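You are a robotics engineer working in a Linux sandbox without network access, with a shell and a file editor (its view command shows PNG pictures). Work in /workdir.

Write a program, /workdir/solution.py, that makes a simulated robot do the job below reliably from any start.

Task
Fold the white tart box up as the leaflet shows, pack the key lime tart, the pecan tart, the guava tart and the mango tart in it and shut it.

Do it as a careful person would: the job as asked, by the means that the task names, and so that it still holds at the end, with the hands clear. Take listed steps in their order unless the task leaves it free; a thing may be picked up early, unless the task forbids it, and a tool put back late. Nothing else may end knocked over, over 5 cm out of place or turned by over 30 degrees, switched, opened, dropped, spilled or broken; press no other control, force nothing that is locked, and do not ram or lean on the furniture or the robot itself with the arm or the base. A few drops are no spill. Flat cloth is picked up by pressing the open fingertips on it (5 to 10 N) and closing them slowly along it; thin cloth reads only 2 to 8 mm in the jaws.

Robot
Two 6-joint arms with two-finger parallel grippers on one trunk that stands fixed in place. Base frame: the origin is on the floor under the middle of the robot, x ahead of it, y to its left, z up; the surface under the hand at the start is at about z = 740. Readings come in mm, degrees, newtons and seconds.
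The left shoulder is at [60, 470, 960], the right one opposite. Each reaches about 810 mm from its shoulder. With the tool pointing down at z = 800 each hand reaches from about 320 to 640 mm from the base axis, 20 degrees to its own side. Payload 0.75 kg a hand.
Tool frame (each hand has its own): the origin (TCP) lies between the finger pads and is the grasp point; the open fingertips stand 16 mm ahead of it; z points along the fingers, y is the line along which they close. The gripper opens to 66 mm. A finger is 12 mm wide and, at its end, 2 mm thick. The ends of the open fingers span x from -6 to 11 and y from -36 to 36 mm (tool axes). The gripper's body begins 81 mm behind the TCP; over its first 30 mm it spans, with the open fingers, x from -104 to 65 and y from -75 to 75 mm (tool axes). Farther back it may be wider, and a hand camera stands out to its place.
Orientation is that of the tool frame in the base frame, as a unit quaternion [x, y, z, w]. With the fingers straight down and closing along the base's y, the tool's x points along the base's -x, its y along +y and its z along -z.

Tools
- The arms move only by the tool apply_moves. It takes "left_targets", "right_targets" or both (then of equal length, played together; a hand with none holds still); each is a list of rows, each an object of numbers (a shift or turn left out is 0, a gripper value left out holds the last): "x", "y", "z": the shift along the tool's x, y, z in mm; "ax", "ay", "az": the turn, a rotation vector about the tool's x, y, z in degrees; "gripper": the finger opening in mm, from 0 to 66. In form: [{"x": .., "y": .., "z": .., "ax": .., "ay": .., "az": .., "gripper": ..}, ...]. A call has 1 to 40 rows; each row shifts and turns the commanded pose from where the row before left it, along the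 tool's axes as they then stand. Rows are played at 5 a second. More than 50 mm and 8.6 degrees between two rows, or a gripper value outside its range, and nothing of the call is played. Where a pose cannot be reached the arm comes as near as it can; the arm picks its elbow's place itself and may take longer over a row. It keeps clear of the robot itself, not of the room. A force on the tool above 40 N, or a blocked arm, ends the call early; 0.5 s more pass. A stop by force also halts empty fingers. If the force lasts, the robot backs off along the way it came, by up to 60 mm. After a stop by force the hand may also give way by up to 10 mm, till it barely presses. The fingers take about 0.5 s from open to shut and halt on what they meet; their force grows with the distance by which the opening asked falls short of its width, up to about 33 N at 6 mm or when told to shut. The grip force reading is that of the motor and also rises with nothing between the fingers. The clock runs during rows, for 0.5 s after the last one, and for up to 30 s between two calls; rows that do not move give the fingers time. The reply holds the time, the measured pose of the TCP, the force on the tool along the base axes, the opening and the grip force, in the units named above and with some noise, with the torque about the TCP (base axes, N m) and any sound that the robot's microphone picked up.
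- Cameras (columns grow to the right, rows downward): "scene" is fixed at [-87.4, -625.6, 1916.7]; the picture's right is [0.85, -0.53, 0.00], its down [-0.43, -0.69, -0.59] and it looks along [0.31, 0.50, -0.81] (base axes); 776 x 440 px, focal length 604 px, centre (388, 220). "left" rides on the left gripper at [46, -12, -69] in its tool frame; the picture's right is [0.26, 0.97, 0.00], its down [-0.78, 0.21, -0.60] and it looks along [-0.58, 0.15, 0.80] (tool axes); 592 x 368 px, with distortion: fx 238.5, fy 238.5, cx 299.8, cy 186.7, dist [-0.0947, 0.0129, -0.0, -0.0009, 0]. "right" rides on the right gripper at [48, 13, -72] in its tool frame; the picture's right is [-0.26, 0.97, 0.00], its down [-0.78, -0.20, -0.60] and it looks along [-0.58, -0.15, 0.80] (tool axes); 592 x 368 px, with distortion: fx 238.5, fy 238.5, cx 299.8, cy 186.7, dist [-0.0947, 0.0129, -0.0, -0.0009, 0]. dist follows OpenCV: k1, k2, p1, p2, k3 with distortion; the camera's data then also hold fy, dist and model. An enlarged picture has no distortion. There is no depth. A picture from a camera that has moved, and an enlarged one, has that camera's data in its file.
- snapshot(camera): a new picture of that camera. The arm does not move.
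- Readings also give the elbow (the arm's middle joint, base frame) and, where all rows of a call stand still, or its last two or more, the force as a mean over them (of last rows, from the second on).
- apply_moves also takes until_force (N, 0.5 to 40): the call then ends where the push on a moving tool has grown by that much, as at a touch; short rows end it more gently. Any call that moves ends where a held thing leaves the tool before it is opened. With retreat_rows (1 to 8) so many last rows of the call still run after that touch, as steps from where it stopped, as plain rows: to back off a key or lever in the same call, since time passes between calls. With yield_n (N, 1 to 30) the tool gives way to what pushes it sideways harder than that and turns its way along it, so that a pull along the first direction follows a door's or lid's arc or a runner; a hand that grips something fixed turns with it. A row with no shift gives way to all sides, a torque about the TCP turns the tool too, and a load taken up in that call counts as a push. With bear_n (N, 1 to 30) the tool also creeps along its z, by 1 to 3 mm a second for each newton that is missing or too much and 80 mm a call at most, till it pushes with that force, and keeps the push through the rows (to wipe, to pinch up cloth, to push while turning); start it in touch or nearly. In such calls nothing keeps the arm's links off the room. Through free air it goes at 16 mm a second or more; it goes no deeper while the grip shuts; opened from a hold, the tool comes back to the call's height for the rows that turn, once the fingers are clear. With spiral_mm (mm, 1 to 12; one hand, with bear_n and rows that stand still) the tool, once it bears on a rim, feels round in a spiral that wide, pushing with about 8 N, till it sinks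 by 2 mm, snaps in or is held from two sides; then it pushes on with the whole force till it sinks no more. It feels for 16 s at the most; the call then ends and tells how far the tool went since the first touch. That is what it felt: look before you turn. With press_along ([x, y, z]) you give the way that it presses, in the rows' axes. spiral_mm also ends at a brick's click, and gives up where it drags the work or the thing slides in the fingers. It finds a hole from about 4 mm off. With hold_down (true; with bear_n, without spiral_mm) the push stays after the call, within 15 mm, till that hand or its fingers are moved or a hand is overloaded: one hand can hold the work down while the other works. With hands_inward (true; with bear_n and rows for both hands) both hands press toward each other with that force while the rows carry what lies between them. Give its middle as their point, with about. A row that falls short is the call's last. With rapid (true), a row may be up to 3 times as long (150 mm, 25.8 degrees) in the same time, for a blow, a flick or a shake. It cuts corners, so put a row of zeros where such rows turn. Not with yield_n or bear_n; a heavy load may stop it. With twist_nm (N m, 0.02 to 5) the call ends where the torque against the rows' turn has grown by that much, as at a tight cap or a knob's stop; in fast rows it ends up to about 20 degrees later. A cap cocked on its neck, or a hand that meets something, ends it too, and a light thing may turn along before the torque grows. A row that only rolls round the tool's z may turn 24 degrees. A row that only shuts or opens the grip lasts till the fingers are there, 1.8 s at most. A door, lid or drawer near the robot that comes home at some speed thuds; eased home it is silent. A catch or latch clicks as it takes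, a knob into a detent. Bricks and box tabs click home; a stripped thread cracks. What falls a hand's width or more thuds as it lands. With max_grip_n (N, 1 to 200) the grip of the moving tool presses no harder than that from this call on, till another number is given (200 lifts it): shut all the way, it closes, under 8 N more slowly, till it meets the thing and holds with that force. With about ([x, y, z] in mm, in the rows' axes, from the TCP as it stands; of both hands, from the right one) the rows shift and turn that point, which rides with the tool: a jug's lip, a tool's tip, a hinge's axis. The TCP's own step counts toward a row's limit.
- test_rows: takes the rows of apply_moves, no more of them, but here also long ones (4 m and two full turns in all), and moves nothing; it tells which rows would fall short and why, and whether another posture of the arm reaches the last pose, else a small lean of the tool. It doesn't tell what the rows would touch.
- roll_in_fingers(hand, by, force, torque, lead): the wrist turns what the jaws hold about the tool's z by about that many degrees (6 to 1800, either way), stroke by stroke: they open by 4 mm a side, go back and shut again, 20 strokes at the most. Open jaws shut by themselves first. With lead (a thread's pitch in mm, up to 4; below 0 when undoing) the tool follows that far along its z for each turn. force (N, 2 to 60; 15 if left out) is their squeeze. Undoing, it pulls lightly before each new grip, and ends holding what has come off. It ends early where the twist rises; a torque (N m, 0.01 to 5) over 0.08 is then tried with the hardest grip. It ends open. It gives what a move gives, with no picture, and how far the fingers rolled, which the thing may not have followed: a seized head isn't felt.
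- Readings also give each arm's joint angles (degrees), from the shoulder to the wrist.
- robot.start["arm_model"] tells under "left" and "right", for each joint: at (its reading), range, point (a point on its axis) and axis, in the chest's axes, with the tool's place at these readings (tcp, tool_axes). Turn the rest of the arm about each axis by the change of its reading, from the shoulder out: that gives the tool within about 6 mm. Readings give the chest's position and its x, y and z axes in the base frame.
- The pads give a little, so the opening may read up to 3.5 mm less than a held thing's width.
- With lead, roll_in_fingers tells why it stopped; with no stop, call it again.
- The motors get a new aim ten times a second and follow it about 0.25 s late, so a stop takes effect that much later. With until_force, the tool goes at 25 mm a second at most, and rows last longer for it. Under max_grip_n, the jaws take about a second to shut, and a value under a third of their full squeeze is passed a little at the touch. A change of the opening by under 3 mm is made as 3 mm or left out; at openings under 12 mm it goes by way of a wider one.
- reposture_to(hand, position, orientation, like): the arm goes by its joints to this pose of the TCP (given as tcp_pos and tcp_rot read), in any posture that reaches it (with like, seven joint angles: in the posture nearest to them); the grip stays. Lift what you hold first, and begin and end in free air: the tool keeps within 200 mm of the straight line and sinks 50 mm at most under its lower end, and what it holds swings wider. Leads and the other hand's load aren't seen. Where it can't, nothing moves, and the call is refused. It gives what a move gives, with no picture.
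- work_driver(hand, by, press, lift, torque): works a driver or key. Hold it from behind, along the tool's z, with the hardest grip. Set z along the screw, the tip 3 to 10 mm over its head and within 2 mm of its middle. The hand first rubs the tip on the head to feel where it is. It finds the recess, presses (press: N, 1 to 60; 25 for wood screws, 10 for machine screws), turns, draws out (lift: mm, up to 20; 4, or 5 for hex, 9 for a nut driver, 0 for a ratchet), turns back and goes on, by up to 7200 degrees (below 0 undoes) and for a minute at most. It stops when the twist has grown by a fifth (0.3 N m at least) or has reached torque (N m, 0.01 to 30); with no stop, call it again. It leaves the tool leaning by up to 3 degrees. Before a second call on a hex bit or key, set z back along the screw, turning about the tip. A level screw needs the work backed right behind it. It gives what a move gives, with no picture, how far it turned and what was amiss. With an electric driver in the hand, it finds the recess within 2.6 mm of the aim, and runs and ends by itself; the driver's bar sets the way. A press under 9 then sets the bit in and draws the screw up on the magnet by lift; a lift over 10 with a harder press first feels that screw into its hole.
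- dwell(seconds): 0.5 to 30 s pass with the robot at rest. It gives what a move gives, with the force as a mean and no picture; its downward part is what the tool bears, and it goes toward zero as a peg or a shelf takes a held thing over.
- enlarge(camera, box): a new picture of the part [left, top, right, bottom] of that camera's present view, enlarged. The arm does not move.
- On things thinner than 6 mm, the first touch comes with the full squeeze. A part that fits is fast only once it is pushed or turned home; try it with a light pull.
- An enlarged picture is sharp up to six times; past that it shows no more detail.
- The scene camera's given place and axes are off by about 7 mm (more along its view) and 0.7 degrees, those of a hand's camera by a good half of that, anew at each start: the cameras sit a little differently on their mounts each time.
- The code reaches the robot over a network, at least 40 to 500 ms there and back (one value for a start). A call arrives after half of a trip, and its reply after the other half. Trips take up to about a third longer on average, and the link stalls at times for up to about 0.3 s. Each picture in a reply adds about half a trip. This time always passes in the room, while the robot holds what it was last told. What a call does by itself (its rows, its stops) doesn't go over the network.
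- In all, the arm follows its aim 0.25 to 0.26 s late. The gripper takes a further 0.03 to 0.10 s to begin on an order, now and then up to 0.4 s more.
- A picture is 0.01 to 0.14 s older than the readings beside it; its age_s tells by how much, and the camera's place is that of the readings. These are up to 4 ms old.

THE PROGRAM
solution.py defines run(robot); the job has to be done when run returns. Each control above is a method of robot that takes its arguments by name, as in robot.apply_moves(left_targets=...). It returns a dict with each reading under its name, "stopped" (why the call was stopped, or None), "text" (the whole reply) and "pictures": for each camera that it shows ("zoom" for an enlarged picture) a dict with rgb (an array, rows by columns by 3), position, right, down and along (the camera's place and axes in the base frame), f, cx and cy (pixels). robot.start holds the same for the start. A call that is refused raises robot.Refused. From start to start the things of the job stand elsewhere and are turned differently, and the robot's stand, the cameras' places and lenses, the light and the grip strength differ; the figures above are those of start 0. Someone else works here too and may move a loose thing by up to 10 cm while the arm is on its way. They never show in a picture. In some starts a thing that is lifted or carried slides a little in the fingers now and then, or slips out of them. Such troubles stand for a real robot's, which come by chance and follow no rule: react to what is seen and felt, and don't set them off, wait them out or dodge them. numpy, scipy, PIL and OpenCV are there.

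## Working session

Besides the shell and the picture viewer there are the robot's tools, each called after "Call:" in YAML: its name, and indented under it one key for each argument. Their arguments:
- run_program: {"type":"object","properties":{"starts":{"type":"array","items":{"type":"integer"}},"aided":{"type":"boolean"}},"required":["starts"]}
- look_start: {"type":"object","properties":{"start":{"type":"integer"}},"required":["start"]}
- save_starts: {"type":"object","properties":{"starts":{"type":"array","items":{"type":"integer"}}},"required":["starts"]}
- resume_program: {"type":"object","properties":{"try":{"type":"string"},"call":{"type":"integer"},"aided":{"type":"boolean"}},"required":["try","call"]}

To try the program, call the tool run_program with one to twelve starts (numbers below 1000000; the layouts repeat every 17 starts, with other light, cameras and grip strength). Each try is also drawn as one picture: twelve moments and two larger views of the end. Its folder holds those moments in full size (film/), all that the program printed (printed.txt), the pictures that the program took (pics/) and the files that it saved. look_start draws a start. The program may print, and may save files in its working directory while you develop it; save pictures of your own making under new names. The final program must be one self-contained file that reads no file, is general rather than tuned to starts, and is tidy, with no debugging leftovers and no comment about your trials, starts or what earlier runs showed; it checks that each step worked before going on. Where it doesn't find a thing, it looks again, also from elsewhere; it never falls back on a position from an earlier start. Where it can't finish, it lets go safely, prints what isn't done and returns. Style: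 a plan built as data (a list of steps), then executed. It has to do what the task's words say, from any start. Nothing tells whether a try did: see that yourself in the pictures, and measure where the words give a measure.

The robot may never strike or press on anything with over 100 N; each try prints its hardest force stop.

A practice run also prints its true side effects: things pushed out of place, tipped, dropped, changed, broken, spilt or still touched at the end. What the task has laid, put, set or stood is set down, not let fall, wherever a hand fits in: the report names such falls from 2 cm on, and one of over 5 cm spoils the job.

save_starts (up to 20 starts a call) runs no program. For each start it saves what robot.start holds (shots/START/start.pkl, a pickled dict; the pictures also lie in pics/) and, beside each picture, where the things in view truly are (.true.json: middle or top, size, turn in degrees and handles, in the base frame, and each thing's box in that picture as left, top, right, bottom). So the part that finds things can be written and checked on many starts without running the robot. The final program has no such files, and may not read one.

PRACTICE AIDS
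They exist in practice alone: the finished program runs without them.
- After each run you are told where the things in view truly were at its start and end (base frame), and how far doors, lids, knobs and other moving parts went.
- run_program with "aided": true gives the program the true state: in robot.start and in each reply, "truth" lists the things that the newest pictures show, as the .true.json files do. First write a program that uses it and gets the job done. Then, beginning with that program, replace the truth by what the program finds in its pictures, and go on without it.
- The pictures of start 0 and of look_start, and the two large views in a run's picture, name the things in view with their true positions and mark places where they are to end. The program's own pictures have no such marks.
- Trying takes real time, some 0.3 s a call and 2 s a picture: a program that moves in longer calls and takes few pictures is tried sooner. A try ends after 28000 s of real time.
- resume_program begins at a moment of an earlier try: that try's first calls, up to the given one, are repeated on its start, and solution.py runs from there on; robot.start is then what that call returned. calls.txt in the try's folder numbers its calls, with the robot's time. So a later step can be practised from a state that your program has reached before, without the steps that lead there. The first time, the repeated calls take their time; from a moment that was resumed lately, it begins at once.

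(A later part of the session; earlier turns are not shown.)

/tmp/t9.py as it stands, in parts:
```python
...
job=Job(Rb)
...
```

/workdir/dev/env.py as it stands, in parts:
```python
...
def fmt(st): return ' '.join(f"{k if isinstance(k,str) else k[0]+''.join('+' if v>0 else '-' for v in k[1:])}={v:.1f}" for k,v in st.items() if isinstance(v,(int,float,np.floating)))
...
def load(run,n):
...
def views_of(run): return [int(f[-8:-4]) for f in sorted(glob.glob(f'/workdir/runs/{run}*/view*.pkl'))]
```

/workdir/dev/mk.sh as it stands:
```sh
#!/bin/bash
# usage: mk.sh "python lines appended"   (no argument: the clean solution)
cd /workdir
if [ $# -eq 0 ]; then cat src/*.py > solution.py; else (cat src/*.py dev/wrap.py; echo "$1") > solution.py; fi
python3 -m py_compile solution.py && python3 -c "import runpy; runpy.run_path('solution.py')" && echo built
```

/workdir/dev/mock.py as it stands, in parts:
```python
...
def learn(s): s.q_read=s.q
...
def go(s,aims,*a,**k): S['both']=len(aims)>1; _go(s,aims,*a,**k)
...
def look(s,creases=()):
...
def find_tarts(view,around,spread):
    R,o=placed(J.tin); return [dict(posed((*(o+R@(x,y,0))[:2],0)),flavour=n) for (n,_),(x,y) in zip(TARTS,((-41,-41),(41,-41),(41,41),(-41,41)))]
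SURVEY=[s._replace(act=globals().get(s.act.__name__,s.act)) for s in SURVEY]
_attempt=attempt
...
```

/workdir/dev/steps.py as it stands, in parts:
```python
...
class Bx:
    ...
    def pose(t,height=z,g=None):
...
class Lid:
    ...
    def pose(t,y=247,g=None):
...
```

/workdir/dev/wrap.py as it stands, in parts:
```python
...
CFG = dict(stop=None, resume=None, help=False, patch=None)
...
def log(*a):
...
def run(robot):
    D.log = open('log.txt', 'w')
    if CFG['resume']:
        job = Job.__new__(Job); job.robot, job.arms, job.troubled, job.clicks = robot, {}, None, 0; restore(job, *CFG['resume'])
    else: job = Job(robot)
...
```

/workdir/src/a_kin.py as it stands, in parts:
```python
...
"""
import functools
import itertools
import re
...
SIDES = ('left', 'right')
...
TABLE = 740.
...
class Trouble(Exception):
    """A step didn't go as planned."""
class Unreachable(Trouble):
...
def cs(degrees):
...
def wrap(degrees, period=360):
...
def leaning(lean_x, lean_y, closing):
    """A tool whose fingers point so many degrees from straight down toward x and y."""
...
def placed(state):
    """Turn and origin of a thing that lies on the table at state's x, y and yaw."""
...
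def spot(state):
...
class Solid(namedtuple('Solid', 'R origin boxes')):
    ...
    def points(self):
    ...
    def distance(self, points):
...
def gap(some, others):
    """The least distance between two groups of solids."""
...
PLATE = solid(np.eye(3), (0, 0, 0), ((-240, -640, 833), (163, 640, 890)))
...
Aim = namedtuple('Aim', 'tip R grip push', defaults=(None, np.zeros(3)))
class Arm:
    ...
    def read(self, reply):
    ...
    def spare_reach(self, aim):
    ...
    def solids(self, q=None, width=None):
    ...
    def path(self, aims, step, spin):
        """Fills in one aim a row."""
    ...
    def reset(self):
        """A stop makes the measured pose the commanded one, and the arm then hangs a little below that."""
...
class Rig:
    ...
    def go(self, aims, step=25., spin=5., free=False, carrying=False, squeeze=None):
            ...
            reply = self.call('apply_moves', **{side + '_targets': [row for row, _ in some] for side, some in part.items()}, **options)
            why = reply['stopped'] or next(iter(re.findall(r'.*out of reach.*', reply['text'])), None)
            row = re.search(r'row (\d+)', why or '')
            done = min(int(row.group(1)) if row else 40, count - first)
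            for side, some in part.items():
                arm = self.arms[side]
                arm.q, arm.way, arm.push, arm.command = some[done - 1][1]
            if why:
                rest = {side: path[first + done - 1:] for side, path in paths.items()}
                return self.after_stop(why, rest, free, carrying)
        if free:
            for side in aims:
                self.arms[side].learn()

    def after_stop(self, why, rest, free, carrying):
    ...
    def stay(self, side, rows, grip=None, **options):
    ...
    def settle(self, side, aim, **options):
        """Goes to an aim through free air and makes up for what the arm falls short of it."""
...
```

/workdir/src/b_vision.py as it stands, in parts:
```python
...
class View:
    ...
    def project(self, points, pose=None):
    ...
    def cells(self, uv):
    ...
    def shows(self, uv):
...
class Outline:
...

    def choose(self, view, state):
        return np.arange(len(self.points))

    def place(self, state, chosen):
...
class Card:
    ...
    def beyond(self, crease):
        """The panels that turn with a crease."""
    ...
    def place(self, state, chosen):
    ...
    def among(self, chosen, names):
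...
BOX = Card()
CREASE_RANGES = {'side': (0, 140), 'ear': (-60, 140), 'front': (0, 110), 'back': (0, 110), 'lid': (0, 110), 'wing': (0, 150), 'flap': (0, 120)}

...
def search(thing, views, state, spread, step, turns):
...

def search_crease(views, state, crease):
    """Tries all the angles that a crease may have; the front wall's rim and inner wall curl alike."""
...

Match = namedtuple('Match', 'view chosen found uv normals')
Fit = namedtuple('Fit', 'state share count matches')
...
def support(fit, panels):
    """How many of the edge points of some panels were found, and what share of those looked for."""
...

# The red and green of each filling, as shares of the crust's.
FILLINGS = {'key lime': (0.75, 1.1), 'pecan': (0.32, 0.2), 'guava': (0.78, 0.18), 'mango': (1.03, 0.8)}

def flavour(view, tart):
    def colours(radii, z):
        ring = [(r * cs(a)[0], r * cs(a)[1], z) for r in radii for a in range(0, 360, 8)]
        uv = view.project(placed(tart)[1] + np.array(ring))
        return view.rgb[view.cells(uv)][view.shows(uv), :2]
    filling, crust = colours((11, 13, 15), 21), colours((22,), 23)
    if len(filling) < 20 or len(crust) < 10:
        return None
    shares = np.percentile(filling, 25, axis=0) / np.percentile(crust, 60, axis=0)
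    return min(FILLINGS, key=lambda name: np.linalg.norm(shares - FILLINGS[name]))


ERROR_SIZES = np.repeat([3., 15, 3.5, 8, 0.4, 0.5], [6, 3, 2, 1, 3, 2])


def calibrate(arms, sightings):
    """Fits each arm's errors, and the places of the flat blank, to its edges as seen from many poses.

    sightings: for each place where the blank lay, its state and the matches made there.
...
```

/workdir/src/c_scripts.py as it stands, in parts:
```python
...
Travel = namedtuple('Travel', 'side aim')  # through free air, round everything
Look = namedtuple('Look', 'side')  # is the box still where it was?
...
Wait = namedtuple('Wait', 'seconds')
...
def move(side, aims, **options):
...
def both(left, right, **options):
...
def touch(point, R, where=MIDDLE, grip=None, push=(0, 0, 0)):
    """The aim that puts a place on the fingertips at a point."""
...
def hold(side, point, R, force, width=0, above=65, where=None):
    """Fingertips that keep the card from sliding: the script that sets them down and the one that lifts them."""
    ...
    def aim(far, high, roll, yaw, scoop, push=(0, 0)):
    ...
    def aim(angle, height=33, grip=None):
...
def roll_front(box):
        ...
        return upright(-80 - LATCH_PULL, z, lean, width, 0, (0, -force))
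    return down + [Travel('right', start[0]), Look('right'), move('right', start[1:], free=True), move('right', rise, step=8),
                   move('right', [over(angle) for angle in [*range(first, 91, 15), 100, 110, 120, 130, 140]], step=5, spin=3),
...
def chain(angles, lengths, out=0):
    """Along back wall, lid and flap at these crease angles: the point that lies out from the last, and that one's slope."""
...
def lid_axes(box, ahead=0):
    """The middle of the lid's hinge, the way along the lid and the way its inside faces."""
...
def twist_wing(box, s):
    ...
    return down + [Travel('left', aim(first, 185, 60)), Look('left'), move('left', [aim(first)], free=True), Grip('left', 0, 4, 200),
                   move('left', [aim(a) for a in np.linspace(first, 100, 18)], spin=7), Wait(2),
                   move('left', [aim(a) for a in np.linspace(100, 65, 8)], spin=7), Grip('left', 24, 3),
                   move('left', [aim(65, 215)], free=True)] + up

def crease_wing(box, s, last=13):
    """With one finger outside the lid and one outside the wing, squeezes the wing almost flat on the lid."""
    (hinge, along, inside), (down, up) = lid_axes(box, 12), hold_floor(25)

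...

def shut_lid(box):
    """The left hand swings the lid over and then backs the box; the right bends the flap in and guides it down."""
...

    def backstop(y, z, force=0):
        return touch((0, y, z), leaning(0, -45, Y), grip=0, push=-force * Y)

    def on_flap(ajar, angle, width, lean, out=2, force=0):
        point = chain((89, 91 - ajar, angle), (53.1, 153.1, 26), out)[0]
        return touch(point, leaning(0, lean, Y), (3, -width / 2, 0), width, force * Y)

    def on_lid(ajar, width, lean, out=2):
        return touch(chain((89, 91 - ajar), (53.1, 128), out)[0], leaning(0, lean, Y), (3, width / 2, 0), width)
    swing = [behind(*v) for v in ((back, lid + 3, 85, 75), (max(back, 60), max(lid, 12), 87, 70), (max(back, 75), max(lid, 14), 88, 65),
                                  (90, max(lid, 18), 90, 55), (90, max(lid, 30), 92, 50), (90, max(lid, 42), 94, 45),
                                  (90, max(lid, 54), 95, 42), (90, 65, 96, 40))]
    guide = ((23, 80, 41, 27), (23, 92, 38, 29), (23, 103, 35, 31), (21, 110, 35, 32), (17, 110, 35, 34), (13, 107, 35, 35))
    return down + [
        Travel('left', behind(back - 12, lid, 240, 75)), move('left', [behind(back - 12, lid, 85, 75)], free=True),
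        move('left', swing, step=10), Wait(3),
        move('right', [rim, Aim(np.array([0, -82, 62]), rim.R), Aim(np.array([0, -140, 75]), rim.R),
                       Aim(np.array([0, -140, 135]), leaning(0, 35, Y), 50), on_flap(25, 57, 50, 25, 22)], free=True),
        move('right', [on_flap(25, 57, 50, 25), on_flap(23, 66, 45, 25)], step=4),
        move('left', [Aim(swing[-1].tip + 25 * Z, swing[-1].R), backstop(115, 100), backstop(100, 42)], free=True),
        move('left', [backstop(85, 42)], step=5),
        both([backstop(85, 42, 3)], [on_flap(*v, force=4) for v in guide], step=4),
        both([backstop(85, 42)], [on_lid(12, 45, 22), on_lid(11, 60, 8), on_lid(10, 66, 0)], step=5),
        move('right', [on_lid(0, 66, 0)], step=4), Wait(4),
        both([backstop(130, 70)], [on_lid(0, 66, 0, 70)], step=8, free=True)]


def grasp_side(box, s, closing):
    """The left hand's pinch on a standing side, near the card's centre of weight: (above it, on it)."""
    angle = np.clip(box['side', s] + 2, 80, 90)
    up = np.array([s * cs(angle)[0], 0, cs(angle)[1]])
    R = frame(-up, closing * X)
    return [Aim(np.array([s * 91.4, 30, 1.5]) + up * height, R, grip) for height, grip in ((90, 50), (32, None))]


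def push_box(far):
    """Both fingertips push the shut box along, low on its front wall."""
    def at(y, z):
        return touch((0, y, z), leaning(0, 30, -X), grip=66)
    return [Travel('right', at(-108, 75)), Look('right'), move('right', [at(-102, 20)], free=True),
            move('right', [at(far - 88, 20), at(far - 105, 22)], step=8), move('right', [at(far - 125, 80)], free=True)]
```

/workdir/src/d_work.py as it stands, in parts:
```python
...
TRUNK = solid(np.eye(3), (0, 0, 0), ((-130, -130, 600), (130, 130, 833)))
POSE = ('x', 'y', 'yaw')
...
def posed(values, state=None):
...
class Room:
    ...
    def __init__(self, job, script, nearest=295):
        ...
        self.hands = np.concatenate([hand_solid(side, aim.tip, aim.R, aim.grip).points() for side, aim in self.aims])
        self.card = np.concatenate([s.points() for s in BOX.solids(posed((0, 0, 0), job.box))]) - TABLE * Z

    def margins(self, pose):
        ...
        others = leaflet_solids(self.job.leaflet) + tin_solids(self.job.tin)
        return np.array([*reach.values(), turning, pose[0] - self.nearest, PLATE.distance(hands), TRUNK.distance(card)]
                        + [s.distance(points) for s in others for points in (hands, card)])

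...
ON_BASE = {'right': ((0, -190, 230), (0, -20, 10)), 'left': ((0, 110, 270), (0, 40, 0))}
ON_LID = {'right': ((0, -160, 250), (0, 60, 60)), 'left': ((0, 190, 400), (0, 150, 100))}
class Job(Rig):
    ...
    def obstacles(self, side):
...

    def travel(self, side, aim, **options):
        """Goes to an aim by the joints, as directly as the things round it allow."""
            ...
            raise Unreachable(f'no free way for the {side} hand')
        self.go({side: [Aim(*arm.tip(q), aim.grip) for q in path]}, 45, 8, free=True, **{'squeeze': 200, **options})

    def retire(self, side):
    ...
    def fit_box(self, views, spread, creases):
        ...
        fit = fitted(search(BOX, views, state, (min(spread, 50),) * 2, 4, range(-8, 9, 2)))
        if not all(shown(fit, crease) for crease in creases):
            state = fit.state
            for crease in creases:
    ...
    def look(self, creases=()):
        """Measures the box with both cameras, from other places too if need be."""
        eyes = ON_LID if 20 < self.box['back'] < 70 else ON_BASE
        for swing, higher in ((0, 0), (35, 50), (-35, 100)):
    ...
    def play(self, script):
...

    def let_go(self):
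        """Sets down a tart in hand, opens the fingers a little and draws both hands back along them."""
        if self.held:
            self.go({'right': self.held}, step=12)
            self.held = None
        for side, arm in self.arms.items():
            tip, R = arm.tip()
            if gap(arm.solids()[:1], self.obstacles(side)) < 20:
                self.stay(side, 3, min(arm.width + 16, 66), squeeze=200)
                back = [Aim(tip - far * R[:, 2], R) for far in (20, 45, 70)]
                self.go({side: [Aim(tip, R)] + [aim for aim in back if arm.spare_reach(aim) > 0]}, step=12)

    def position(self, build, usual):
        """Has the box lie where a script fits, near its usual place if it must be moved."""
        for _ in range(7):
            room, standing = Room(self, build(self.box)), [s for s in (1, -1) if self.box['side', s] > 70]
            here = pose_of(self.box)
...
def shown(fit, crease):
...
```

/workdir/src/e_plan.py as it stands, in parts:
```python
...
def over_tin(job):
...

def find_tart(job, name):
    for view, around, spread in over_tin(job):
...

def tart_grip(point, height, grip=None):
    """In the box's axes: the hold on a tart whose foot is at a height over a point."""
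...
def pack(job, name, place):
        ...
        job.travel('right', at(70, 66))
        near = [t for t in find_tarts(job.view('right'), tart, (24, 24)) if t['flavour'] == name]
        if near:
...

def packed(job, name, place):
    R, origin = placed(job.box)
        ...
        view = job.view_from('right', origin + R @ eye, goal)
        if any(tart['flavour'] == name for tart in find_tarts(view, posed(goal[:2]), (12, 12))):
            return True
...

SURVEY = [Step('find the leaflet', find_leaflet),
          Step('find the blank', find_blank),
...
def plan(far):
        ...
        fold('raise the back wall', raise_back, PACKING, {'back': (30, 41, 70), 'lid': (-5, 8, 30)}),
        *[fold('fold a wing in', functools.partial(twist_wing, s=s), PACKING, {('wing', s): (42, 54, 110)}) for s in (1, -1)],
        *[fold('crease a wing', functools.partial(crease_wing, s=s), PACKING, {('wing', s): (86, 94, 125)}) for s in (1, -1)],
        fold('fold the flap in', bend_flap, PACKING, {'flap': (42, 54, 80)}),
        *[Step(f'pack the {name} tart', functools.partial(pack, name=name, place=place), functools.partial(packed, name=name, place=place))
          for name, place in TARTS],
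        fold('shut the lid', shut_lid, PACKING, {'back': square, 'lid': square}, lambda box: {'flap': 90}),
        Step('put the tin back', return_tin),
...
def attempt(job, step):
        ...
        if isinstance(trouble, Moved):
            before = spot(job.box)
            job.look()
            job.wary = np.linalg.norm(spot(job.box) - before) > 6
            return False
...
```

```bash
cd /workdir; cp -r src /tmp/src_ctx8; python3 - <<'P'
import re
def sub(f,a,b,n=1):
    s=open('src/'+f).read(); assert s.count(a)>=1,(f,a); open('src/'+f,'w').write(s.replace(a,b) if n==0 else s.replace(a,b,n))
# --- kinematics: short rows, stops
sub('a_kin.py','import functools\n','import contextlib\nimport functools\n')
sub('a_kin.py',"""            why = reply['stopped'] or next(iter(re.findall(r'.*out of reach.*', reply['text'])), None)
            row = re.search(r'row (\\d+)', why or '')
            done = min(int(row.group(1)) if row else 40, count - first)
            for side, some in part.items():
                arm = self.arms[side]
                arm.q, arm.way, arm.push, arm.command = some[done - 1][1]
            if why:
                rest = {side: path[first + done - 1:] for side, path in paths.items()}
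                return self.after_stop(why, rest, free, carrying)
        if free:
            for side in aims:
                self.arms[side].learn()
""","""            row = re.search(r'row (\\d+)', reply['stopped'] or '')
            done = min(int(row.group(1)) if row else 40, count - first)
            for side, some in part.items():
                arm = self.arms[side]
                arm.q, arm.way, arm.push, arm.command = some[done - 1][1]
            if reply['stopped']:
                rest = {side: path[first + done - 1:] for side, path in paths.items()}
                return self.after_stop(reply['stopped'], rest, free, carrying)
            self.check_reach(reply['text'])
        if free:
            for side in aims:
                self.arms[side].learn()

    def check_reach(self, text):
        \"\"\"A hand that falls a little short goes on from there.\"\"\"
        for side, line in re.findall(r'(left|right) hand out of reach(.*)', text):
            if not all(float(mm) < 9 and float(degrees) < 4 for mm, degrees in re.findall(r'short by ([\\d.]+) mm and ([\\d.]+)', line)):
                arm = self.arms[side]
                arm.reset()
                arm.q = arm.q_read
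                raise Unreachable(f'the {side} hand fell short')
""")
# --- vision: lid scan, flavours
s=open('src/b_vision.py').read()
a=s.index('def search_crease'); b=s.index("Match = namedtuple")
s=s[:a]+'''def likely_angles(state, crease):
    """The angles to try for a crease. The front wall's rim and inner wall curl alike, and the lid swings with the back wall."""
    if crease == 'lid':
        return [{'back': back, 'lid': lid, 'flap': state['flap'] and (90 if back + lid > 160 else 50)}
                for back in range(3, 94, 5) for lid in range(2, 98, 5)]
    curls = [{'rim': angle, 'inner': angle} for angle in (0, 45, 60, 90)] if crease == 'front' else [{}]
    least, most = CREASE_RANGES[crease if isinstance(crease, str) else crease[0]]
    return [{crease: angle, **curl} for angle in range(least, most + 1, 4) for curl in curls]


def search_crease(views, state, crease):
    panels = BOX.beyond('back' if crease == 'lid' else crease)

    def score(trial):
        chosen = [BOX.choose(view, trial) for view in views]
        return sum(view.score('card', 3, *BOX.place(trial, some[BOX.among(some, panels)])) for view, some in zip(views, chosen))
    return max(({**state, **angles} for angles in likely_angles(state, crease)), key=score)


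'''+s[b:]
s=s.replace("'front': (0, 110), 'back': (0, 110), 'lid': (0, 110), 'wing'","'front': (0, 110), 'back': (0, 110), 'wing'")
a=s.index('# The red and green of each filling'); b=s.index('ERROR_SIZES =')
s=s[:a]+'''def flavour(view, tart):
    """Tells the filling by differences between its colours, which glare leaves alone, measured against the crust's."""
    def colours(radii, z):
        ring = [(r * cs(a)[0], r * cs(a)[1], z) for r in radii for a in range(0, 360, 8)]
        uv = view.project(placed(tart)[1] + np.array(ring))
        return view.rgb[view.cells(uv)][view.shows(uv)]
    filling, crust = colours((11, 13, 15), 21), colours((22,), 23)
    if len(filling) < 20 or len(crust) < 10:
        return None
    red, green, blue = filling.T / max(np.percentile(crust, 60, axis=0) @ (1, 0, -1), 1)
    if np.median(red - green) < 0.06:
        return 'key lime'
    if np.percentile(green - blue, 25) > 0.35:
        return 'mango'
    return 'guava' if np.percentile(green - blue, 85) > 0.43 else 'pecan'


'''+s[b:]
open('src/b_vision.py','w').write(s)
# --- scripts
sub('c_scripts.py',"[Travel('right', start[0]), Look('right'), move('right', start[1:]","[Travel('right', start[0]), move('right', start[1:]")
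sub('c_scripts.py',"np.linspace(first, 100, 18)","np.linspace(first, 108, 19)")
sub('c_scripts.py',"np.linspace(100, 65, 8)","np.linspace(108, 70, 8)")
sub('c_scripts.py',"aim(65, 215)","aim(70, 215)")
sub('c_scripts.py',"lid_axes(box, 12)","lid_axes(box, 22)")
s=open('src/c_scripts.py').read()
a=s.index('def shut_lid'); b=s.index('def grasp_side')
s=s[:a]+'''def backstop(y, z, force=0):
    return touch((0, y, z), leaning(0, -45, Y), grip=0, push=-force * Y)


def on_flap(ajar, angle, width, lean, far=26, out=2, force=4):
    """The outer finger on the flap; the other then lies over the lid."""
    point = chain((89, 91 - ajar, angle), (53.1, 153.1, far), out)[0]
    return touch(point, leaning(0, lean, Y), (3, -width / 2, 0), width, force * Y)


def on_lid(ajar, width, lean, out=2):
    return touch(chain((89, 91 - ajar), (53.1, 128), out)[0], leaning(0, lean, Y), (3, width / 2, 0), width)


def swing_lid(box):
    """The right hand holds the front wall while the left swings the lid over; then the right takes the lid by its flap."""
    down = hold('right', np.array([0, -79, 56]), leaning(0, 50, Y), 15, above=40, where=(3, -2, 0))[0]
    back, lid, rim = box['back'], box['lid'], down[-1].aims['right'][0]

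    def behind(wall, angle, far, lean):
        return touch(chain((wall, angle), (53.1, far), 4)[0], leaning(0, -lean, Y), grip=0)
    swing = [behind(back, lid + 3, 85, 75)] + [behind(max(back, wall), max(lid, angle), far, lean) for wall, angle, far, lean in (
        (60, 12, 87, 70), (75, 14, 88, 65), (90, 18, 90, 55), (90, 30, 92, 50), (90, 42, 94, 45), (90, 54, 95, 42), (90, 65, 96, 40))]
    return down + [
        Travel('left', behind(back - 12, lid, 240, 75)), move('left', [behind(back - 12, lid, 85, 75)], free=True),
        move('left', swing, step=10), Wait(3),
        move('right', [rim, Aim(np.array([0, -82, 62]), rim.R), Aim(np.array([0, -140, 75]), rim.R),
                       Aim(np.array([0, -140, 135]), leaning(0, 35, Y), 50), on_flap(25, 57, 50, 25, out=22, force=0)], free=True),
        move('right', [on_flap(25, 57, 50, 25, force=0), on_flap(23, 66, 45, 25, force=0)], step=4),
        move('left', [Aim(swing[-1].tip + 25 * Z, swing[-1].R), backstop(115, 100), backstop(100, 42)], free=True)]


def shut_lid(box):
    """The left hand backs the box; the right bends the flap in and guides it down behind the front wall."""
    ajar = 180 - box['back'] - box['lid']
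    guide = [(23, 80, 41, 27), (23, 92, 38, 29), (23, 103, 35, 31), (21, 110, 35, 32), (17, 110, 35, 34), (13, 107, 35, 35),
             (10, 104, 35, 25, 19), (7, 100, 35, 15, 12)]
    if ajar > 30:
        start = swing_lid(box)
    else:
        ajar, flap = max(ajar, 10), box['flap']
        start = [Travel('left', backstop(125, 90)), Travel('right', on_flap(ajar + 5, flap, 45, 30, out=30, force=0)), Look('right'),
                 move('left', [backstop(100, 42)], free=True), move('right', [on_flap(ajar, flap, 40, 30, out=8, force=0)], free=True)]
        guide = [(ajar, 105, 35, 33)] + [pose for pose in guide[3:] if pose[0] <= ajar]
    return start + [
        move('left', [backstop(85, 42)], step=5), both([backstop(85, 42, 3)], [on_flap(*pose) for pose in guide], step=4),
        both([backstop(85, 42)], [on_lid(6, 50, 5), on_lid(5, 66, 0)], step=5), move('right', [on_lid(0, 66, 0)], step=4), Wait(4),
        both([backstop(130, 50)], [on_lid(0, 66, 0, 40)], step=8, free=True),
        both([backstop(300, 110)], [Aim(np.array([0, -150, 170]), leaning(0, 0, Y))], free=True)]


'''+s[b:]
open('src/c_scripts.py','w').write(s)
# --- work
sub('d_work.py',"""        self.card = np.concatenate([s.points() for s in BOX.solids(posed((0, 0, 0), job.box))]) - TABLE * Z
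""","""        self.card = BOX.edge(posed((0, 0, 0), job.box)) - TABLE * Z
""")
sub('d_work.py',"""        return np.array([*reach.values(), turning, pose[0] - self.nearest, PLATE.distance(hands), TRUNK.distance(card)]
                        + [s.distance(points) for s in others for points in (hands, card)])""",
"""        return np.array([*reach.values(), turning, pose[0] - self.nearest, PLATE.distance(hands) - 6, TRUNK.distance(card)]
                        + [s.distance(points) + slack for s in others for points, slack in ((hands, 0), (card, 5))])""")
sub('b_vision.py',"""    def choose(self, view, state):
        \"\"\"The stretches""","""    def edge(self, state):
        index = np.arange(0, len(self.points), 2)
        return self.place(state, np.column_stack([index, 0 * index]))[0]

    def choose(self, view, state):
        \"\"\"The stretches""")
sub('d_work.py',"""45, 8, free=True, **{'squeeze': 200, **options})
""","""45, 8, free=True, squeeze=200)
        if np.linalg.norm(arm.tip(arm.q_read)[0] - aim.tip) > 15:
            arm.reset()
            self.settle(side, aim)
""")
sub('d_work.py',"def travel(self, side, aim, **options):","def travel(self, side, aim):")
sub('d_work.py',"if not all(shown(fit, crease) for crease in creases):\n            state = fit.state","if 'lid' in creases or not all(shown(fit, crease) for crease in creases):\n            state = fit.state")
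sub('d_work.py',"eyes = ON_LID if 20 < self.box['back'] < 70 else ON_BASE","eyes = ON_LID if self.box['back'] > 20 or self.box['flap'] else ON_BASE")
s=open('src/d_work.py').read()
a=s.index('    def let_go'); b=s.index('    def position')
s=s[:a]+'''    def let_go(self):
        """Sets down a tart in hand, eases off, opens the fingers a little and draws both hands back along them."""
        way, self.held = self.held, None
        if way:
            with contextlib.suppress(Trouble):
                self.go({'right': way}, step=12)
        for side, arm in self.arms.items():
            tip, R = arm.tip()
            if gap(arm.solids()[:1], self.obstacles(side)) < 20:
                back = [Aim(tip - far * R[:, 2], R) for far in (20, 45, 70)]
                with contextlib.suppress(Trouble):
                    self.go({side: [Aim(tip, R)] * 2})
                    self.stay(side, 3, min(arm.width + 16, 66), squeeze=200)
                    self.go({side: [Aim(tip, R)] + [aim for aim in back if arm.spare_reach(aim) > 0]}, step=12)

'''+s[b:]
open('src/d_work.py','w').write(s)
# --- plan
s=open('src/e_plan.py').read()
a=s.index('def find_tart('); b=s.index('def tart_grip')
s=s[:a]+'''def in_place(job, tart):
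    R, origin = placed(job.box)
    return any(np.linalg.norm((placed(tart)[1] - origin) @ R - np.r_[place, 0]) < 16 for _, place in TARTS)


def find_tart(job, name):
    """The tart of a flavour. All four go in, so if none seems to have that flavour, another that is left will do."""
    left = []
    for view, around, spread in over_tin(job):
        left += [tart for tart in find_tarts(view, around, spread) if not in_place(job, tart)]
        for tart in left:
            if tart['flavour'] == name:
                return tart
    if not left:
        raise Trouble(f'the {name} tart is not to be seen')
    return left[0]


'''+s[b:]
s=s.replace("near = [t for t in find_tarts(job.view('right'), tart, (24, 24)) if t['flavour'] == name]","near = [t for t in find_tarts(job.view('right'), tart, (24, 24)) if t['flavour'] in (name, tart['flavour'])]")
s=s.replace("def packed(job, name, place):","def packed(job, place):")
s=s.replace("if any(tart['flavour'] == name for tart in find_tarts(view, posed(goal[:2]), (12, 12))):","if any(in_place(job, tart) for tart in find_tarts(view, posed(goal[:2]), (12, 12))):")
s=s.replace("functools.partial(packed, name=name, place=place)","functools.partial(packed, place=place)")
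s=s.replace("""SURVEY = [""","""def shut(job):
    job.position(shut_lid, PACKING)
    job.play(shut_lid(job.box))


def is_shut(job):
    job.look(['lid'])
    return job.box['back'] + job.box['lid'] > 174


SURVEY = [""")
s=s.replace("fold('shut the lid', shut_lid, PACKING, {'back': square, 'lid': square}, lambda box: {'flap': 90}),","Step('shut the lid', shut, is_shut),")
s=s.replace("""            before = spot(job.box)
            job.look()
            job.wary""","""            before, job.wary = spot(job.box), False
            job.look()
            job.wary""")
s=s.replace("{('wing', s): (42, 54, 110)}","{('wing', s): (42, 60, 110)}")
open('src/e_plan.py','w').write(s)
P
grep -n "travel(" src/*.py | grep -v "def travel" | grep "=" ; dev/mk.sh "CFG.update()"; python3 /tmp/t9.py | grep -v "^left\|^\[("; python3 dev/mock.py 11 13 &
cat > /tmp/t10.py <<'P'
exec(open('/workdir/dev/env.py').read())
class J(Job):
    def __init__(s): pass
for run in ('064_start0','064_start8','064_start3','064_start15','063_start13'):
    ns=[n for n in views_of(run) if load(run,n)['step']=='shut the lid']
    first=load(run,ns[0])['box']
    for n in ns:
        if n+1 in ns:
            a,b=load(run,n),load(run,n+1); j=J(); j.box={**first,**{k:b['box'][k] for k in POSE}}
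            t=time.time(); f=j.fit_box([a['view'],b['view']],44,['lid']); T={**a['true'],**b['true']}
            print(run,n,f'{f.share:.2f}/{f.count}',shown(f,'lid'),support(f,BOX.beyond('lid')),fmt({k:f.state[k] for k in ('back','lid','flap')}),'true',fmt({k:T[k] for k in ('back','lid','flap') if k in T}),round(time.time()-t,1),flush=True)
P
python3 /tmp/t10.py; wait
```

```text
built
reachL reachR turn edge plate trunk leafH leafC tinH tinC
11 [388.   99.   -4.3] [22 22 22 93  5 99 21  5 95 24]
3 [402.   99.   -7.7] [22 22 21 99 20 99 59 20 99 99]
15 [400.   91.    2.3] [22 22 16 99 16 99 99 18 89 18]
0 [406.  89.  -5.] [22 22 21 99 23 99 99 56 99 99]
064_start0 520 0.92/159 True (np.int64(79), np.float64(0.9186046511627907)) back=57.9 lid=53.3 flap=48.0 true back=55.9 lid=55.3 flap=45.2 4.6
064_start0 524 0.82/316 True (np.int64(130), np.float64(0.935251798561151)) back=54.1 lid=50.7 flap=48.3 true lid=53.2 flap=45.2 4.4
064_start0 528 0.81/360 True (np.int64(176), np.float64(0.8502415458937198)) back=54.0 lid=51.4 flap=47.2 true back=52.1 lid=53.2 flap=45.2 4.6
064_start0 542 0.21/28 False (np.int64(2), np.float64(0.07692307692307693)) back=58.3 lid=17.2 flap=50.0 true lid=33.3 flap=50.7 4.5
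064_start0 546 0.41/201 True (np.int64(85), np.float64(0.5555555555555556)) back=43.6 lid=10.4 flap=50.0 true lid=34.1 flap=50.7 4.7
Not done: pack the key lime tart; pack the pecan tart; pack the guava tart; pack the mango tart; shut the lid; put the tin back; take the hands away
11 False 1035 s sim 24 s cpu dccccc {'turn': (9, 'fold a wing in'), 'fixed': (3, 'raise a side'), 'arms': (14, 'raise a side')}
064_start0 550 0.39/207 False (np.int64(98), np.float64(0.45161290322580644)) back=2.2 lid=70.4 flap=50.0 true lid=34.1 flap=50.7 4.7
064_start8 527 0.89/194 True (np.int64(84), np.float64(0.865979381443299)) back=86.3 lid=78.0 flap=90.0 true back=86.2 lid=77.8 flap=90.4 4.8
064_start8 550 0.76/154 False (np.int64(4), np.float64(0.14285714285714285)) back=42.2 lid=1.2 flap=51.7 true back=5.5 lid=28.2 4.7
Not done: pack the key lime tart; pack the pecan tart; pack the guava tart; pack the mango tart; shut the lid; put the tin back; take the hands away
13 False 1023 s sim 16 s cpu dcccc {'turn': (10, 'crease a wing'), 'fixed': (27, 'fold an ear in'), 'arms': (14, 'raise a side')}
064_start8 554 0.72/256 True (np.int64(80), np.float64(0.7920792079207921)) back=4.9 lid=29.7 flap=53.0 true lid=28.2 4.6
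064_start8 558 0.79/369 True (np.int64(144), np.float64(0.8470588235294118)) back=4.2 lid=31.2 flap=57.3 true lid=28.2 flap=56.4 4.5
064_start8 580 0.71/151 False (np.int64(4), np.float64(0.10256410256410256)) back=41.9 lid=1.7 flap=51.5 true back=5.2 lid=28.2 4.5
064_start8 584 0.72/259 True (np.int64(82), np.float64(0.7961165048543689)) back=4.6 lid=29.8 flap=53.1 true  4.4
064_start8 588 0.81/375 True (np.int64(150), np.float64(0.8875739644970414)) back=3.9 lid=31.5 flap=57.3 true lid=28.2 flap=56.4 4.7
064_start8 602 0.70/206 False (np.int64(62), np.float64(0.5081967213114754)) back=20.4 lid=19.3 flap=49.4 true lid=28.8 flap=56.4 4.5
064_start8 606 0.75/299 True (np.int64(112), np.float64(0.835820895522388)) back=3.3 lid=33.9 flap=55.5 true lid=28.8 flap=56.4 4.5
064_start8 610 0.74/316 True (np.int64(83), np.float64(0.6747967479674797)) back=6.0 lid=36.5 flap=51.0 true lid=28.8 flap=56.4 4.5
064_start3 506 0.90/206 True (np.int64(94), np.float64(0.8468468468468469)) back=90.6 lid=87.5 flap=90.0 true back=87.5 lid=91.0 flap=88.5 4.7
064_start15 571 0.95/200 True (np.int64(101), np.float64(0.9901960784313726)) back=94.5 lid=82.6 flap=90.0 true back=87.6 lid=91.7 flap=87.9 4.7
063_start13 523 0.91/184 True (np.int64(69), np.float64(0.8414634146341463)) back=93.2 lid=84.8 flap=90.0 true back=87.6 lid=92.4 flap=87.3 4.8
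```

```bash
cd /workdir; python3 - <<'P'
s=open('dev/mock.py').read()
s=s.replace("SURVEY=[s._replace","def packed(j,place): return True\ndef is_shut(j): j.box.update(back=90,lid=90,flap=90); return True\nSURVEY=[s._replace")
open('dev/mock.py','w').write(s)
s=open('dev/wrap.py').read()
s=s.replace("""    if CFG['resume']:
""","""    if isinstance(CFG['resume'], list):
        def off(name, n, stop):
            arms = pickle.loads(pickle.load(open(glob.glob(f'/workdir/runs/{name}*/states.pkl')[0], 'rb'))[n])[2]
            return sum(np.linalg.norm(arms[h]['p_read'] - robot.start[h + '_tcp_pos']) for h in SIDES)
        best = min(CFG['resume'], key=lambda c: off(*c)); CFG.update(resume=best[:2], stop=best[2]); log('RESUME', best, off(*best))
    if CFG['resume']:
""")
open('dev/wrap.py','w').write(s)
P
dev/mk.sh "CFG.update(resume=[('064_start0',499,29),('064_start8',506,29),('064_start8',528,29),('064_start0',349,23),('064_start11',84,10),('064_start14',485,99),('064_start16',268,99)])"; python3 dev/mock.py 11 14 & python3 dev/mock.py 15 16; wait
```

```text
built
15 True 1091 s sim 17 s cpu dcccc {'turn': (8, 'crease a wing'), 'fixed': (13, 'turn the lid to the left'), 'arms': (15, 'fold an ear in')}
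11 True 1119 s sim 23 s cpu dccccc {'turn': (9, 'fold a wing in'), 'fixed': (3, 'raise a side'), 'arms': (14, 'raise a side')}
16 True 1138 s sim 20 s cpu ddcccc {'turn': (11, 'fold a wing in'), 'fixed': (17, 'crease a wing'), 'arms': (14, 'raise the front wall')}
14 True 1169 s sim 21 s cpu dcccccc {'turn': (8, 'crease a wing'), 'fixed': (27, 'raise a side'), 'arms': (14, 'raise a side')}
```

Call:
resume_program:
  try: "064_start8"
  call: 506
  aided: true

```text
start 8: the program ran to its end; ended at 1142 s after 23 calls; force stops 0; side effects: none; picture: runs/066_start8/film.png
truly, at the start (base frame, mm): white tart box middle [410.0, 143.0, 741.0], turned -167.0 degrees; key lime tart middle [540.0, -378.0, 754.0], turned 82.0 degrees; white tart box inside top [410.0, 142.0, 743.0], turned -167.0 degrees; pecan tart middle [552.0, -297.0, 754.0], turned 107.0 degrees; guava tart middle [459.0, -366.0, 754.0], turned 132.0 degrees; mango tart middle [471.0, -285.0, 754.0], turned 157.0 degrees; small baking tin middle [505.0, -332.0, 744.0], turned 82.0 degrees; white tart box right side middle [295.0, 116.0, 741.0], turned to 0.0 degrees (shut 90.0, open 0.0); white tart box right back ear middle [319.0, 12.0, 741.0], turned to 0.0 degrees (shut 90.0, open 0.0); white tart box back wall middle [434.0, 38.0, 741.0], turned to -0.0 degrees (shut 90.0, open 0.0); white tart box lid flap middle [480.0, -158.0, 741.0], turned to 0.0 degrees (shut 90.0, open 0.0); white tart box right front ear middle [270.0, 221.0, 741.0], turned to -0.0 degrees (shut 90.0, open 0.0); white tart box front wall middle [385.0, 249.0, 741.0], turned to -0.0 degrees (shut 90.0, open 0.0); white tart box right lid wing middle [354.0, -90.0, 741.0], turned to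 0.0 degrees (shut 90.0, open 0.0); white tart box lid middle [458.0, -62.0, 741.0], turned to 0.0 degrees (shut 90.0, open 0.0); white tart box wall top middle [378.0, 278.0, 741.0], turned to -0.0 degrees (shut 90.0, open 0.0)
truly, at the end (base frame, mm): white tart box wall top middle [336.0, -69.0, 794.0], turned to 92.5 degrees (shut 90.0, open 0.0); white tart box lid flap middle [337.0, -61.0, 774.0], turned to 87.8 degrees (shut 90.0, open 0.0); white tart box front wall middle [335.0, -72.0, 768.0], turned to 89.5 degrees (shut 90.0, open 0.0); white tart box inner wall middle [336.0, -65.0, 768.0], turned to 86.8 degrees (shut 90.0, open 0.0); white tart box lid middle [350.0, 16.0, 795.0], turned to 91.8 degrees (shut 90.0, open 0.0); white tart box right side middle [439.0, -6.0, 768.0], turned to 89.9 degrees (shut 90.0, open 0.0); white tart box left lid wing middle [265.0, 26.0, 775.0], turned to 95.3 degrees (shut 90.0, open 0.0); white tart box left side middle [258.0, 24.0, 768.0], turned to 89.8 degrees (shut 90.0, open 0.0); white tart box back wall middle [362.0, 90.0, 768.0], turned to 87.6 degrees (shut 90.0, open 0.0); small baking tin middle [505.0, -332.0, 744.0], turned 82.0 degrees; tart box leaflet middle [763.0, 21.0, 873.0], turned -93.0 degrees
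truly, parts that move: white tart box right side turns from 90 (shut) to 0 (open) degrees: 0 at the start, 0 to 159.6 on the way, 89.9 at the end; white tart box right back ear turns from 90 (shut) to 0 (open) degrees: 0 at the start, -68.3 to 153.7 on the way, 89.5 at the end; white tart box back wall turns from 90 (shut) to 0 (open) degrees: -0 at the start, -1.3 to 90.5 on the way, 87.6 at the end; white tart box lid flap turns from 90 (shut) to 0 (open) degrees: 0 at the start, -13.4 to 96 on the way, 87.8 at the end; white tart box right front ear turns from 90 (shut) to 0 (open) degrees: -0 at the start, -74 to 149.3 on the way, 89.6 at the end; white tart box front wall turns from 90 (shut) to 0 (open) degrees: -0 at the start, -1.9 to 90.5 on the way, 89.5 at the end; white tart box right lid wing turns from 90 (shut) to 0 (open) degrees: 0 at the start, 0 to 160.7 on the way, 93.8 at the end; white tart box lid turns from 90 (shut) to 0 (open) degrees: 0 at the start, -0.6 to 91.8 on the way, 91.8 at the end
ended at step 29, call 529, 1142s, real 103s, cpu 7s
```

Call:
resume_program:
  try: "064_start0"
  call: 499
  aided: true

```text
start 0: the program ran to its end; ended at 1159 s after 24 calls; force stops 0; side effects: none; picture: runs/067_start0/film.png
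truly, at the start (base frame, mm): white tart box middle [299.0, 94.0, 741.0], turned -17.0 degrees; key lime tart middle [305.0, -349.0, 754.0], turned 12.0 degrees; white tart box inside top [300.0, 95.0, 743.0], turned -17.0 degrees; pecan tart middle [385.0, -333.0, 754.0], turned 37.0 degrees; guava tart middle [288.0, -269.0, 754.0], turned 62.0 degrees; mango tart middle [369.0, -252.0, 754.0], turned 87.0 degrees; white tart box front wall middle [268.0, -10.0, 741.0], turned to -0.0 degrees (shut 90.0, open 0.0); white tart box wall top middle [260.0, -39.0, 741.0], turned to -0.0 degrees (shut 90.0, open 0.0); white tart box inner wall middle [251.0, -67.0, 741.0], turned to -0.0 degrees (shut 90.0, open 0.0); white tart box right front ear middle [382.0, -43.0, 741.0], turned to -0.0 degrees (shut 90.0, open 0.0); white tart box right side middle [413.0, 60.0, 741.0], turned to 0.0 degrees (shut 90.0, open 0.0); white tart box left side middle [186.0, 128.0, 741.0], turned to -0.0 degrees (shut 90.0, open 0.0); white tart box back wall middle [330.0, 198.0, 741.0], turned to -0.0 degrees (shut 90.0, open 0.0); small baking tin middle [337.0, -301.0, 744.0], turned 12.0 degrees; white tart box left back ear middle [217.0, 231.0, 741.0], turned to 0.0 degrees (shut 90.0, open 0.0); white tart box lid middle [360.0, 296.0, 741.0], turned to 0.0 degrees (shut 90.0, open 0.0)
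truly, at the end (base frame, mm): white tart box wall top middle [340.0, -72.0, 795.0], turned to 90.2 degrees (shut 90.0, open 0.0); white tart box lid flap middle [341.0, -63.0, 771.0], turned to 86.9 degrees (shut 90.0, open 0.0); white tart box front wall middle [339.0, -75.0, 768.0], turned to 89.5 degrees (shut 90.0, open 0.0); white tart box inner wall middle [340.0, -68.0, 768.0], turned to 89.0 degrees (shut 90.0, open 0.0); white tart box lid middle [352.0, 13.0, 794.0], turned to 92.9 degrees (shut 90.0, open 0.0); white tart box right lid wing middle [437.0, -3.0, 773.0], turned to 92.6 degrees (shut 90.0, open 0.0); white tart box right side middle [442.0, -7.0, 768.0], turned to 90.0 degrees (shut 90.0, open 0.0); white tart box left lid wing middle [267.0, 22.0, 773.0], turned to 94.2 degrees (shut 90.0, open 0.0); white tart box left side middle [261.0, 19.0, 768.0], turned to 90.0 degrees (shut 90.0, open 0.0); white tart box back wall middle [363.0, 88.0, 768.0], turned to 87.7 degrees (shut 90.0, open 0.0); small baking tin middle [337.0, -301.0, 744.0], turned 12.0 degrees; tart box leaflet middle [700.0, 201.0, 873.0], turned -90.0 degrees
truly, parts that move: white tart box front wall turns from 90 (shut) to 0 (open) degrees: -0 at the start, -0 to 90.5 on the way, 89.5 at the end; white tart box wall top turns from 90 (shut) to 0 (open) degrees: -0 at the start, -0 to 90.2 on the way, 90.2 at the end; white tart box inner wall turns from 90 (shut) to 0 (open) degrees: -0 at the start, -0 to 89 on the way, 89 at the end; white tart box right front ear turns from 90 (shut) to 0 (open) degrees: -0 at the start, -0 to -0 on the way, -0 at the end; white tart box right side turns from 90 (shut) to 0 (open) degrees: 0 at the start, 0 to 90 on the way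, 90 at the end; white tart box left side turns from 90 (shut) to 0 (open) degrees: -0 at the start, -0 to 90 on the way, 90 at the end; white tart box back wall turns from 90 (shut) to 0 (open) degrees: -0 at the start, -0 to 90.5 on the way, 87.7 at the end; white tart box left back ear turns from 90 (shut) to 0 (open) degrees: 0 at the start, 0 to 89.6 on the way, 89.5 at the end
ended at step 29, call 523, 1158s, real 109s, cpu 6s
```

Call:
resume_program:
  try: "064_start8"
  call: 528
  aided: true

```text
start 8: the program ran to its end; ended at 1174 s after 17 calls; force stops 0; side effects: none; picture: runs/068_start8/film.png
truly, at the start (base frame, mm): white tart box middle [410.0, 143.0, 741.0], turned -167.0 degrees; key lime tart middle [540.0, -378.0, 754.0], turned 82.0 degrees; white tart box inside top [410.0, 142.0, 743.0], turned -167.0 degrees; pecan tart middle [552.0, -297.0, 754.0], turned 107.0 degrees; guava tart middle [459.0, -366.0, 754.0], turned 132.0 degrees; mango tart middle [471.0, -285.0, 754.0], turned 157.0 degrees; small baking tin middle [505.0, -332.0, 744.0], turned 82.0 degrees; white tart box right side middle [295.0, 116.0, 741.0], turned to 0.0 degrees (shut 90.0, open 0.0); white tart box right back ear middle [319.0, 12.0, 741.0], turned to 0.0 degrees (shut 90.0, open 0.0); white tart box back wall middle [434.0, 38.0, 741.0], turned to -0.0 degrees (shut 90.0, open 0.0); white tart box lid flap middle [480.0, -158.0, 741.0], turned to 0.0 degrees (shut 90.0, open 0.0); white tart box right front ear middle [270.0, 221.0, 741.0], turned to -0.0 degrees (shut 90.0, open 0.0); white tart box front wall middle [385.0, 249.0, 741.0], turned to -0.0 degrees (shut 90.0, open 0.0); white tart box right lid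 wing middle [354.0, -90.0, 741.0], turned to 0.0 degrees (shut 90.0, open 0.0); white tart box lid middle [458.0, -62.0, 741.0], turned to 0.0 degrees (shut 90.0, open 0.0); white tart box wall top middle [378.0, 278.0, 741.0], turned to -0.0 degrees (shut 90.0, open 0.0)
truly, at the end (base frame, mm): white tart box wall top middle [335.0, -80.0, 794.0], turned to 94.8 degrees (shut 90.0, open 0.0); white tart box lid flap middle [336.0, -72.0, 773.0], turned to 87.6 degrees (shut 90.0, open 0.0); white tart box front wall middle [334.0, -83.0, 768.0], turned to 89.5 degrees (shut 90.0, open 0.0); white tart box inner wall middle [335.0, -76.0, 768.0], turned to 84.4 degrees (shut 90.0, open 0.0); white tart box lid middle [349.0, 4.0, 795.0], turned to 92.1 degrees (shut 90.0, open 0.0); white tart box right lid wing middle [433.0, -13.0, 775.0], turned to 92.8 degrees (shut 90.0, open 0.0); white tart box right side middle [438.0, -18.0, 768.0], turned to 89.9 degrees (shut 90.0, open 0.0); white tart box left lid wing middle [264.0, 15.0, 775.0], turned to 94.4 degrees (shut 90.0, open 0.0); white tart box left side middle [257.0, 13.0, 768.0], turned to 89.8 degrees (shut 90.0, open 0.0); white tart box back wall middle [362.0, 79.0, 768.0], turned to 87.6 degrees (shut 90.0, open 0.0); small baking tin middle [505.0, -332.0, 744.0], turned 82.0 degrees; tart box leaflet middle [763.0, 21.0, 873.0], turned -93.0 degrees
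truly, parts that move: white tart box right side turns from 90 (shut) to 0 (open) degrees: 0 at the start, 0 to 89.9 on the way, 89.9 at the end; white tart box right back ear turns from 90 (shut) to 0 (open) degrees: 0 at the start, 0 to 90 on the way, 89.4 at the end; white tart box back wall turns from 90 (shut) to 0 (open) degrees: -0 at the start, -0 to 90.5 on the way, 87.6 at the end; white tart box lid flap turns from 90 (shut) to 0 (open) degrees: 0 at the start, 0 to 108.6 on the way, 87.6 at the end; white tart box right front ear turns from 90 (shut) to 0 (open) degrees: -0 at the start, -0 to -0 on the way, -0 at the end; white tart box front wall turns from 90 (shut) to 0 (open) degrees: -0 at the start, -0 to 90.5 on the way, 89.5 at the end; white tart box right lid wing turns from 90 (shut) to 0 (open) degrees: 0 at the start, 0 to 94.2 on the way, 92.8 at the end; white tart box lid turns from 90 (shut) to 0 (open) degrees: 0 at the start, 0 to 92.1 on the way, 92.1 at the end
ended at step 29, call 545, 1174s, real 45s, cpu 5s
```

Call:
resume_program:
  try: "064_start11"
  call: 84
  aided: true

```text
start 11: the program ran to its end; ended at 342 s after 35 calls; force stops 0; side effects: none; picture: runs/069_start11/film.png
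truly, at the start (base frame, mm): white tart box middle [301.0, 155.0, 741.0], turned -10.0 degrees; key lime tart middle [408.0, -141.0, 754.0], turned -62.0 degrees; white tart box inside top [302.0, 157.0, 743.0], turned -10.0 degrees; pecan tart middle [447.0, -213.0, 754.0], turned -37.0 degrees; guava tart middle [481.0, -102.0, 754.0], turned -12.0 degrees; mango tart middle [519.0, -175.0, 754.0], turned 13.0 degrees; small baking tin middle [464.0, -158.0, 744.0], turned -62.0 degrees; white tart box front wall middle [282.0, 49.0, 741.0], turned to -0.0 degrees (shut 90.0, open 0.0); white tart box right side middle [418.0, 134.0, 741.0], turned to 0.0 degrees (shut 90.0, open 0.0); white tart box right front ear middle [398.0, 28.0, 741.0], turned to -0.0 degrees (shut 90.0, open 0.0); white tart box wall top middle [276.0, 19.0, 741.0], turned to -0.0 degrees (shut 90.0, open 0.0); white tart box inner wall middle [271.0, -10.0, 741.0], turned to -0.0 degrees (shut 90.0, open 0.0); white tart box back wall middle [321.0, 262.0, 741.0], turned to -0.0 degrees (shut 90.0, open 0.0); white tart box left side middle [185.0, 176.0, 741.0], turned to 0.0 degrees (shut 90.0, open 0.0); white tart box right back ear middle [437.0, 240.0, 741.0], turned to 0.0 degrees (shut 90.0, open 0.0); white tart box left front ear middle [166.0, 71.0, 741.0], turned to -0.0 degrees (shut 90.0, open 0.0)
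truly, at the end (base frame, mm): white tart box middle [384.0, 89.0, 742.0], turned -4.0 degrees; key lime tart middle [418.0, -158.0, 754.0], turned -87.0 degrees; white tart box inside top [384.0, 91.0, 743.0], turned -4.0 degrees; pecan tart middle [423.0, -239.0, 754.0], turned -64.0 degrees; guava tart middle [496.0, -153.0, 754.0], turned -36.0 degrees; mango tart middle [502.0, -237.0, 754.0], turned -13.0 degrees; white tart box right front ear middle [488.0, -19.0, 768.0], turned to -40.0 degrees (shut 90.0, open 0.0); white tart box right side middle [476.0, 83.0, 768.0], turned to 89.2 degrees (shut 90.0, open 0.0); white tart box front wall middle [377.0, -19.0, 742.0], turned to 0.0 degrees (shut 90.0, open 0.0); white tart box wall top middle [375.0, -49.0, 742.0], turned to -0.0 degrees (shut 90.0, open 0.0); white tart box left back ear middle [282.0, 196.0, 769.0], turned to -41.4 degrees (shut 90.0, open 0.0); white tart box inner wall middle [373.0, -78.0, 742.0], turned to -0.0 degrees (shut 90.0, open 0.0); white tart box left side middle [294.0, 95.0, 768.0], turned to 93.0 degrees (shut 90.0, open 0.0); white tart box back wall middle [391.0, 197.0, 742.0], turned to -0.0 degrees (shut 90.0, open 0.0); white tart box right back ear middle [496.0, 186.0, 768.0], turned to -27.9 degrees (shut 90.0, open 0.0); white tart box left front ear middle [268.0, -4.0, 769.0], turned to -41.4 degrees (shut 90.0, open 0.0)
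truly, parts that move: white tart box front wall turns from 90 (shut) to 0 (open) degrees: -0 at the start, -0 to -0 on the way, 0 at the end; white tart box right side turns from 90 (shut) to 0 (open) degrees: 0 at the start, 0 to 159.8 on the way, 89.2 at the end; white tart box right front ear turns from 90 (shut) to 0 (open) degrees: -0 at the start, -74.6 to -0 on the way, -40 at the end; white tart box wall top turns from 90 (shut) to 0 (open) degrees: -0 at the start, -0 to -0 on the way, -0 at the end; white tart box inner wall turns from 90 (shut) to 0 (open) degrees: -0 at the start, -0 to -0 on the way, -0 at the end; white tart box back wall turns from 90 (shut) to 0 (open) degrees: -0 at the start, -0 to -0 on the way, -0 at the end; white tart box left side turns from 90 (shut) to 0 (open) degrees: 0 at the start, 0 to 160.3 on the way, 93 at the end; white tart box right back ear turns from 90 (shut) to 0 (open) degrees: 0 at the start, -71 to 0 on the way, -27.9 at the end
ended at step 10, call 119, 341s, real 119s, cpu 10s
```

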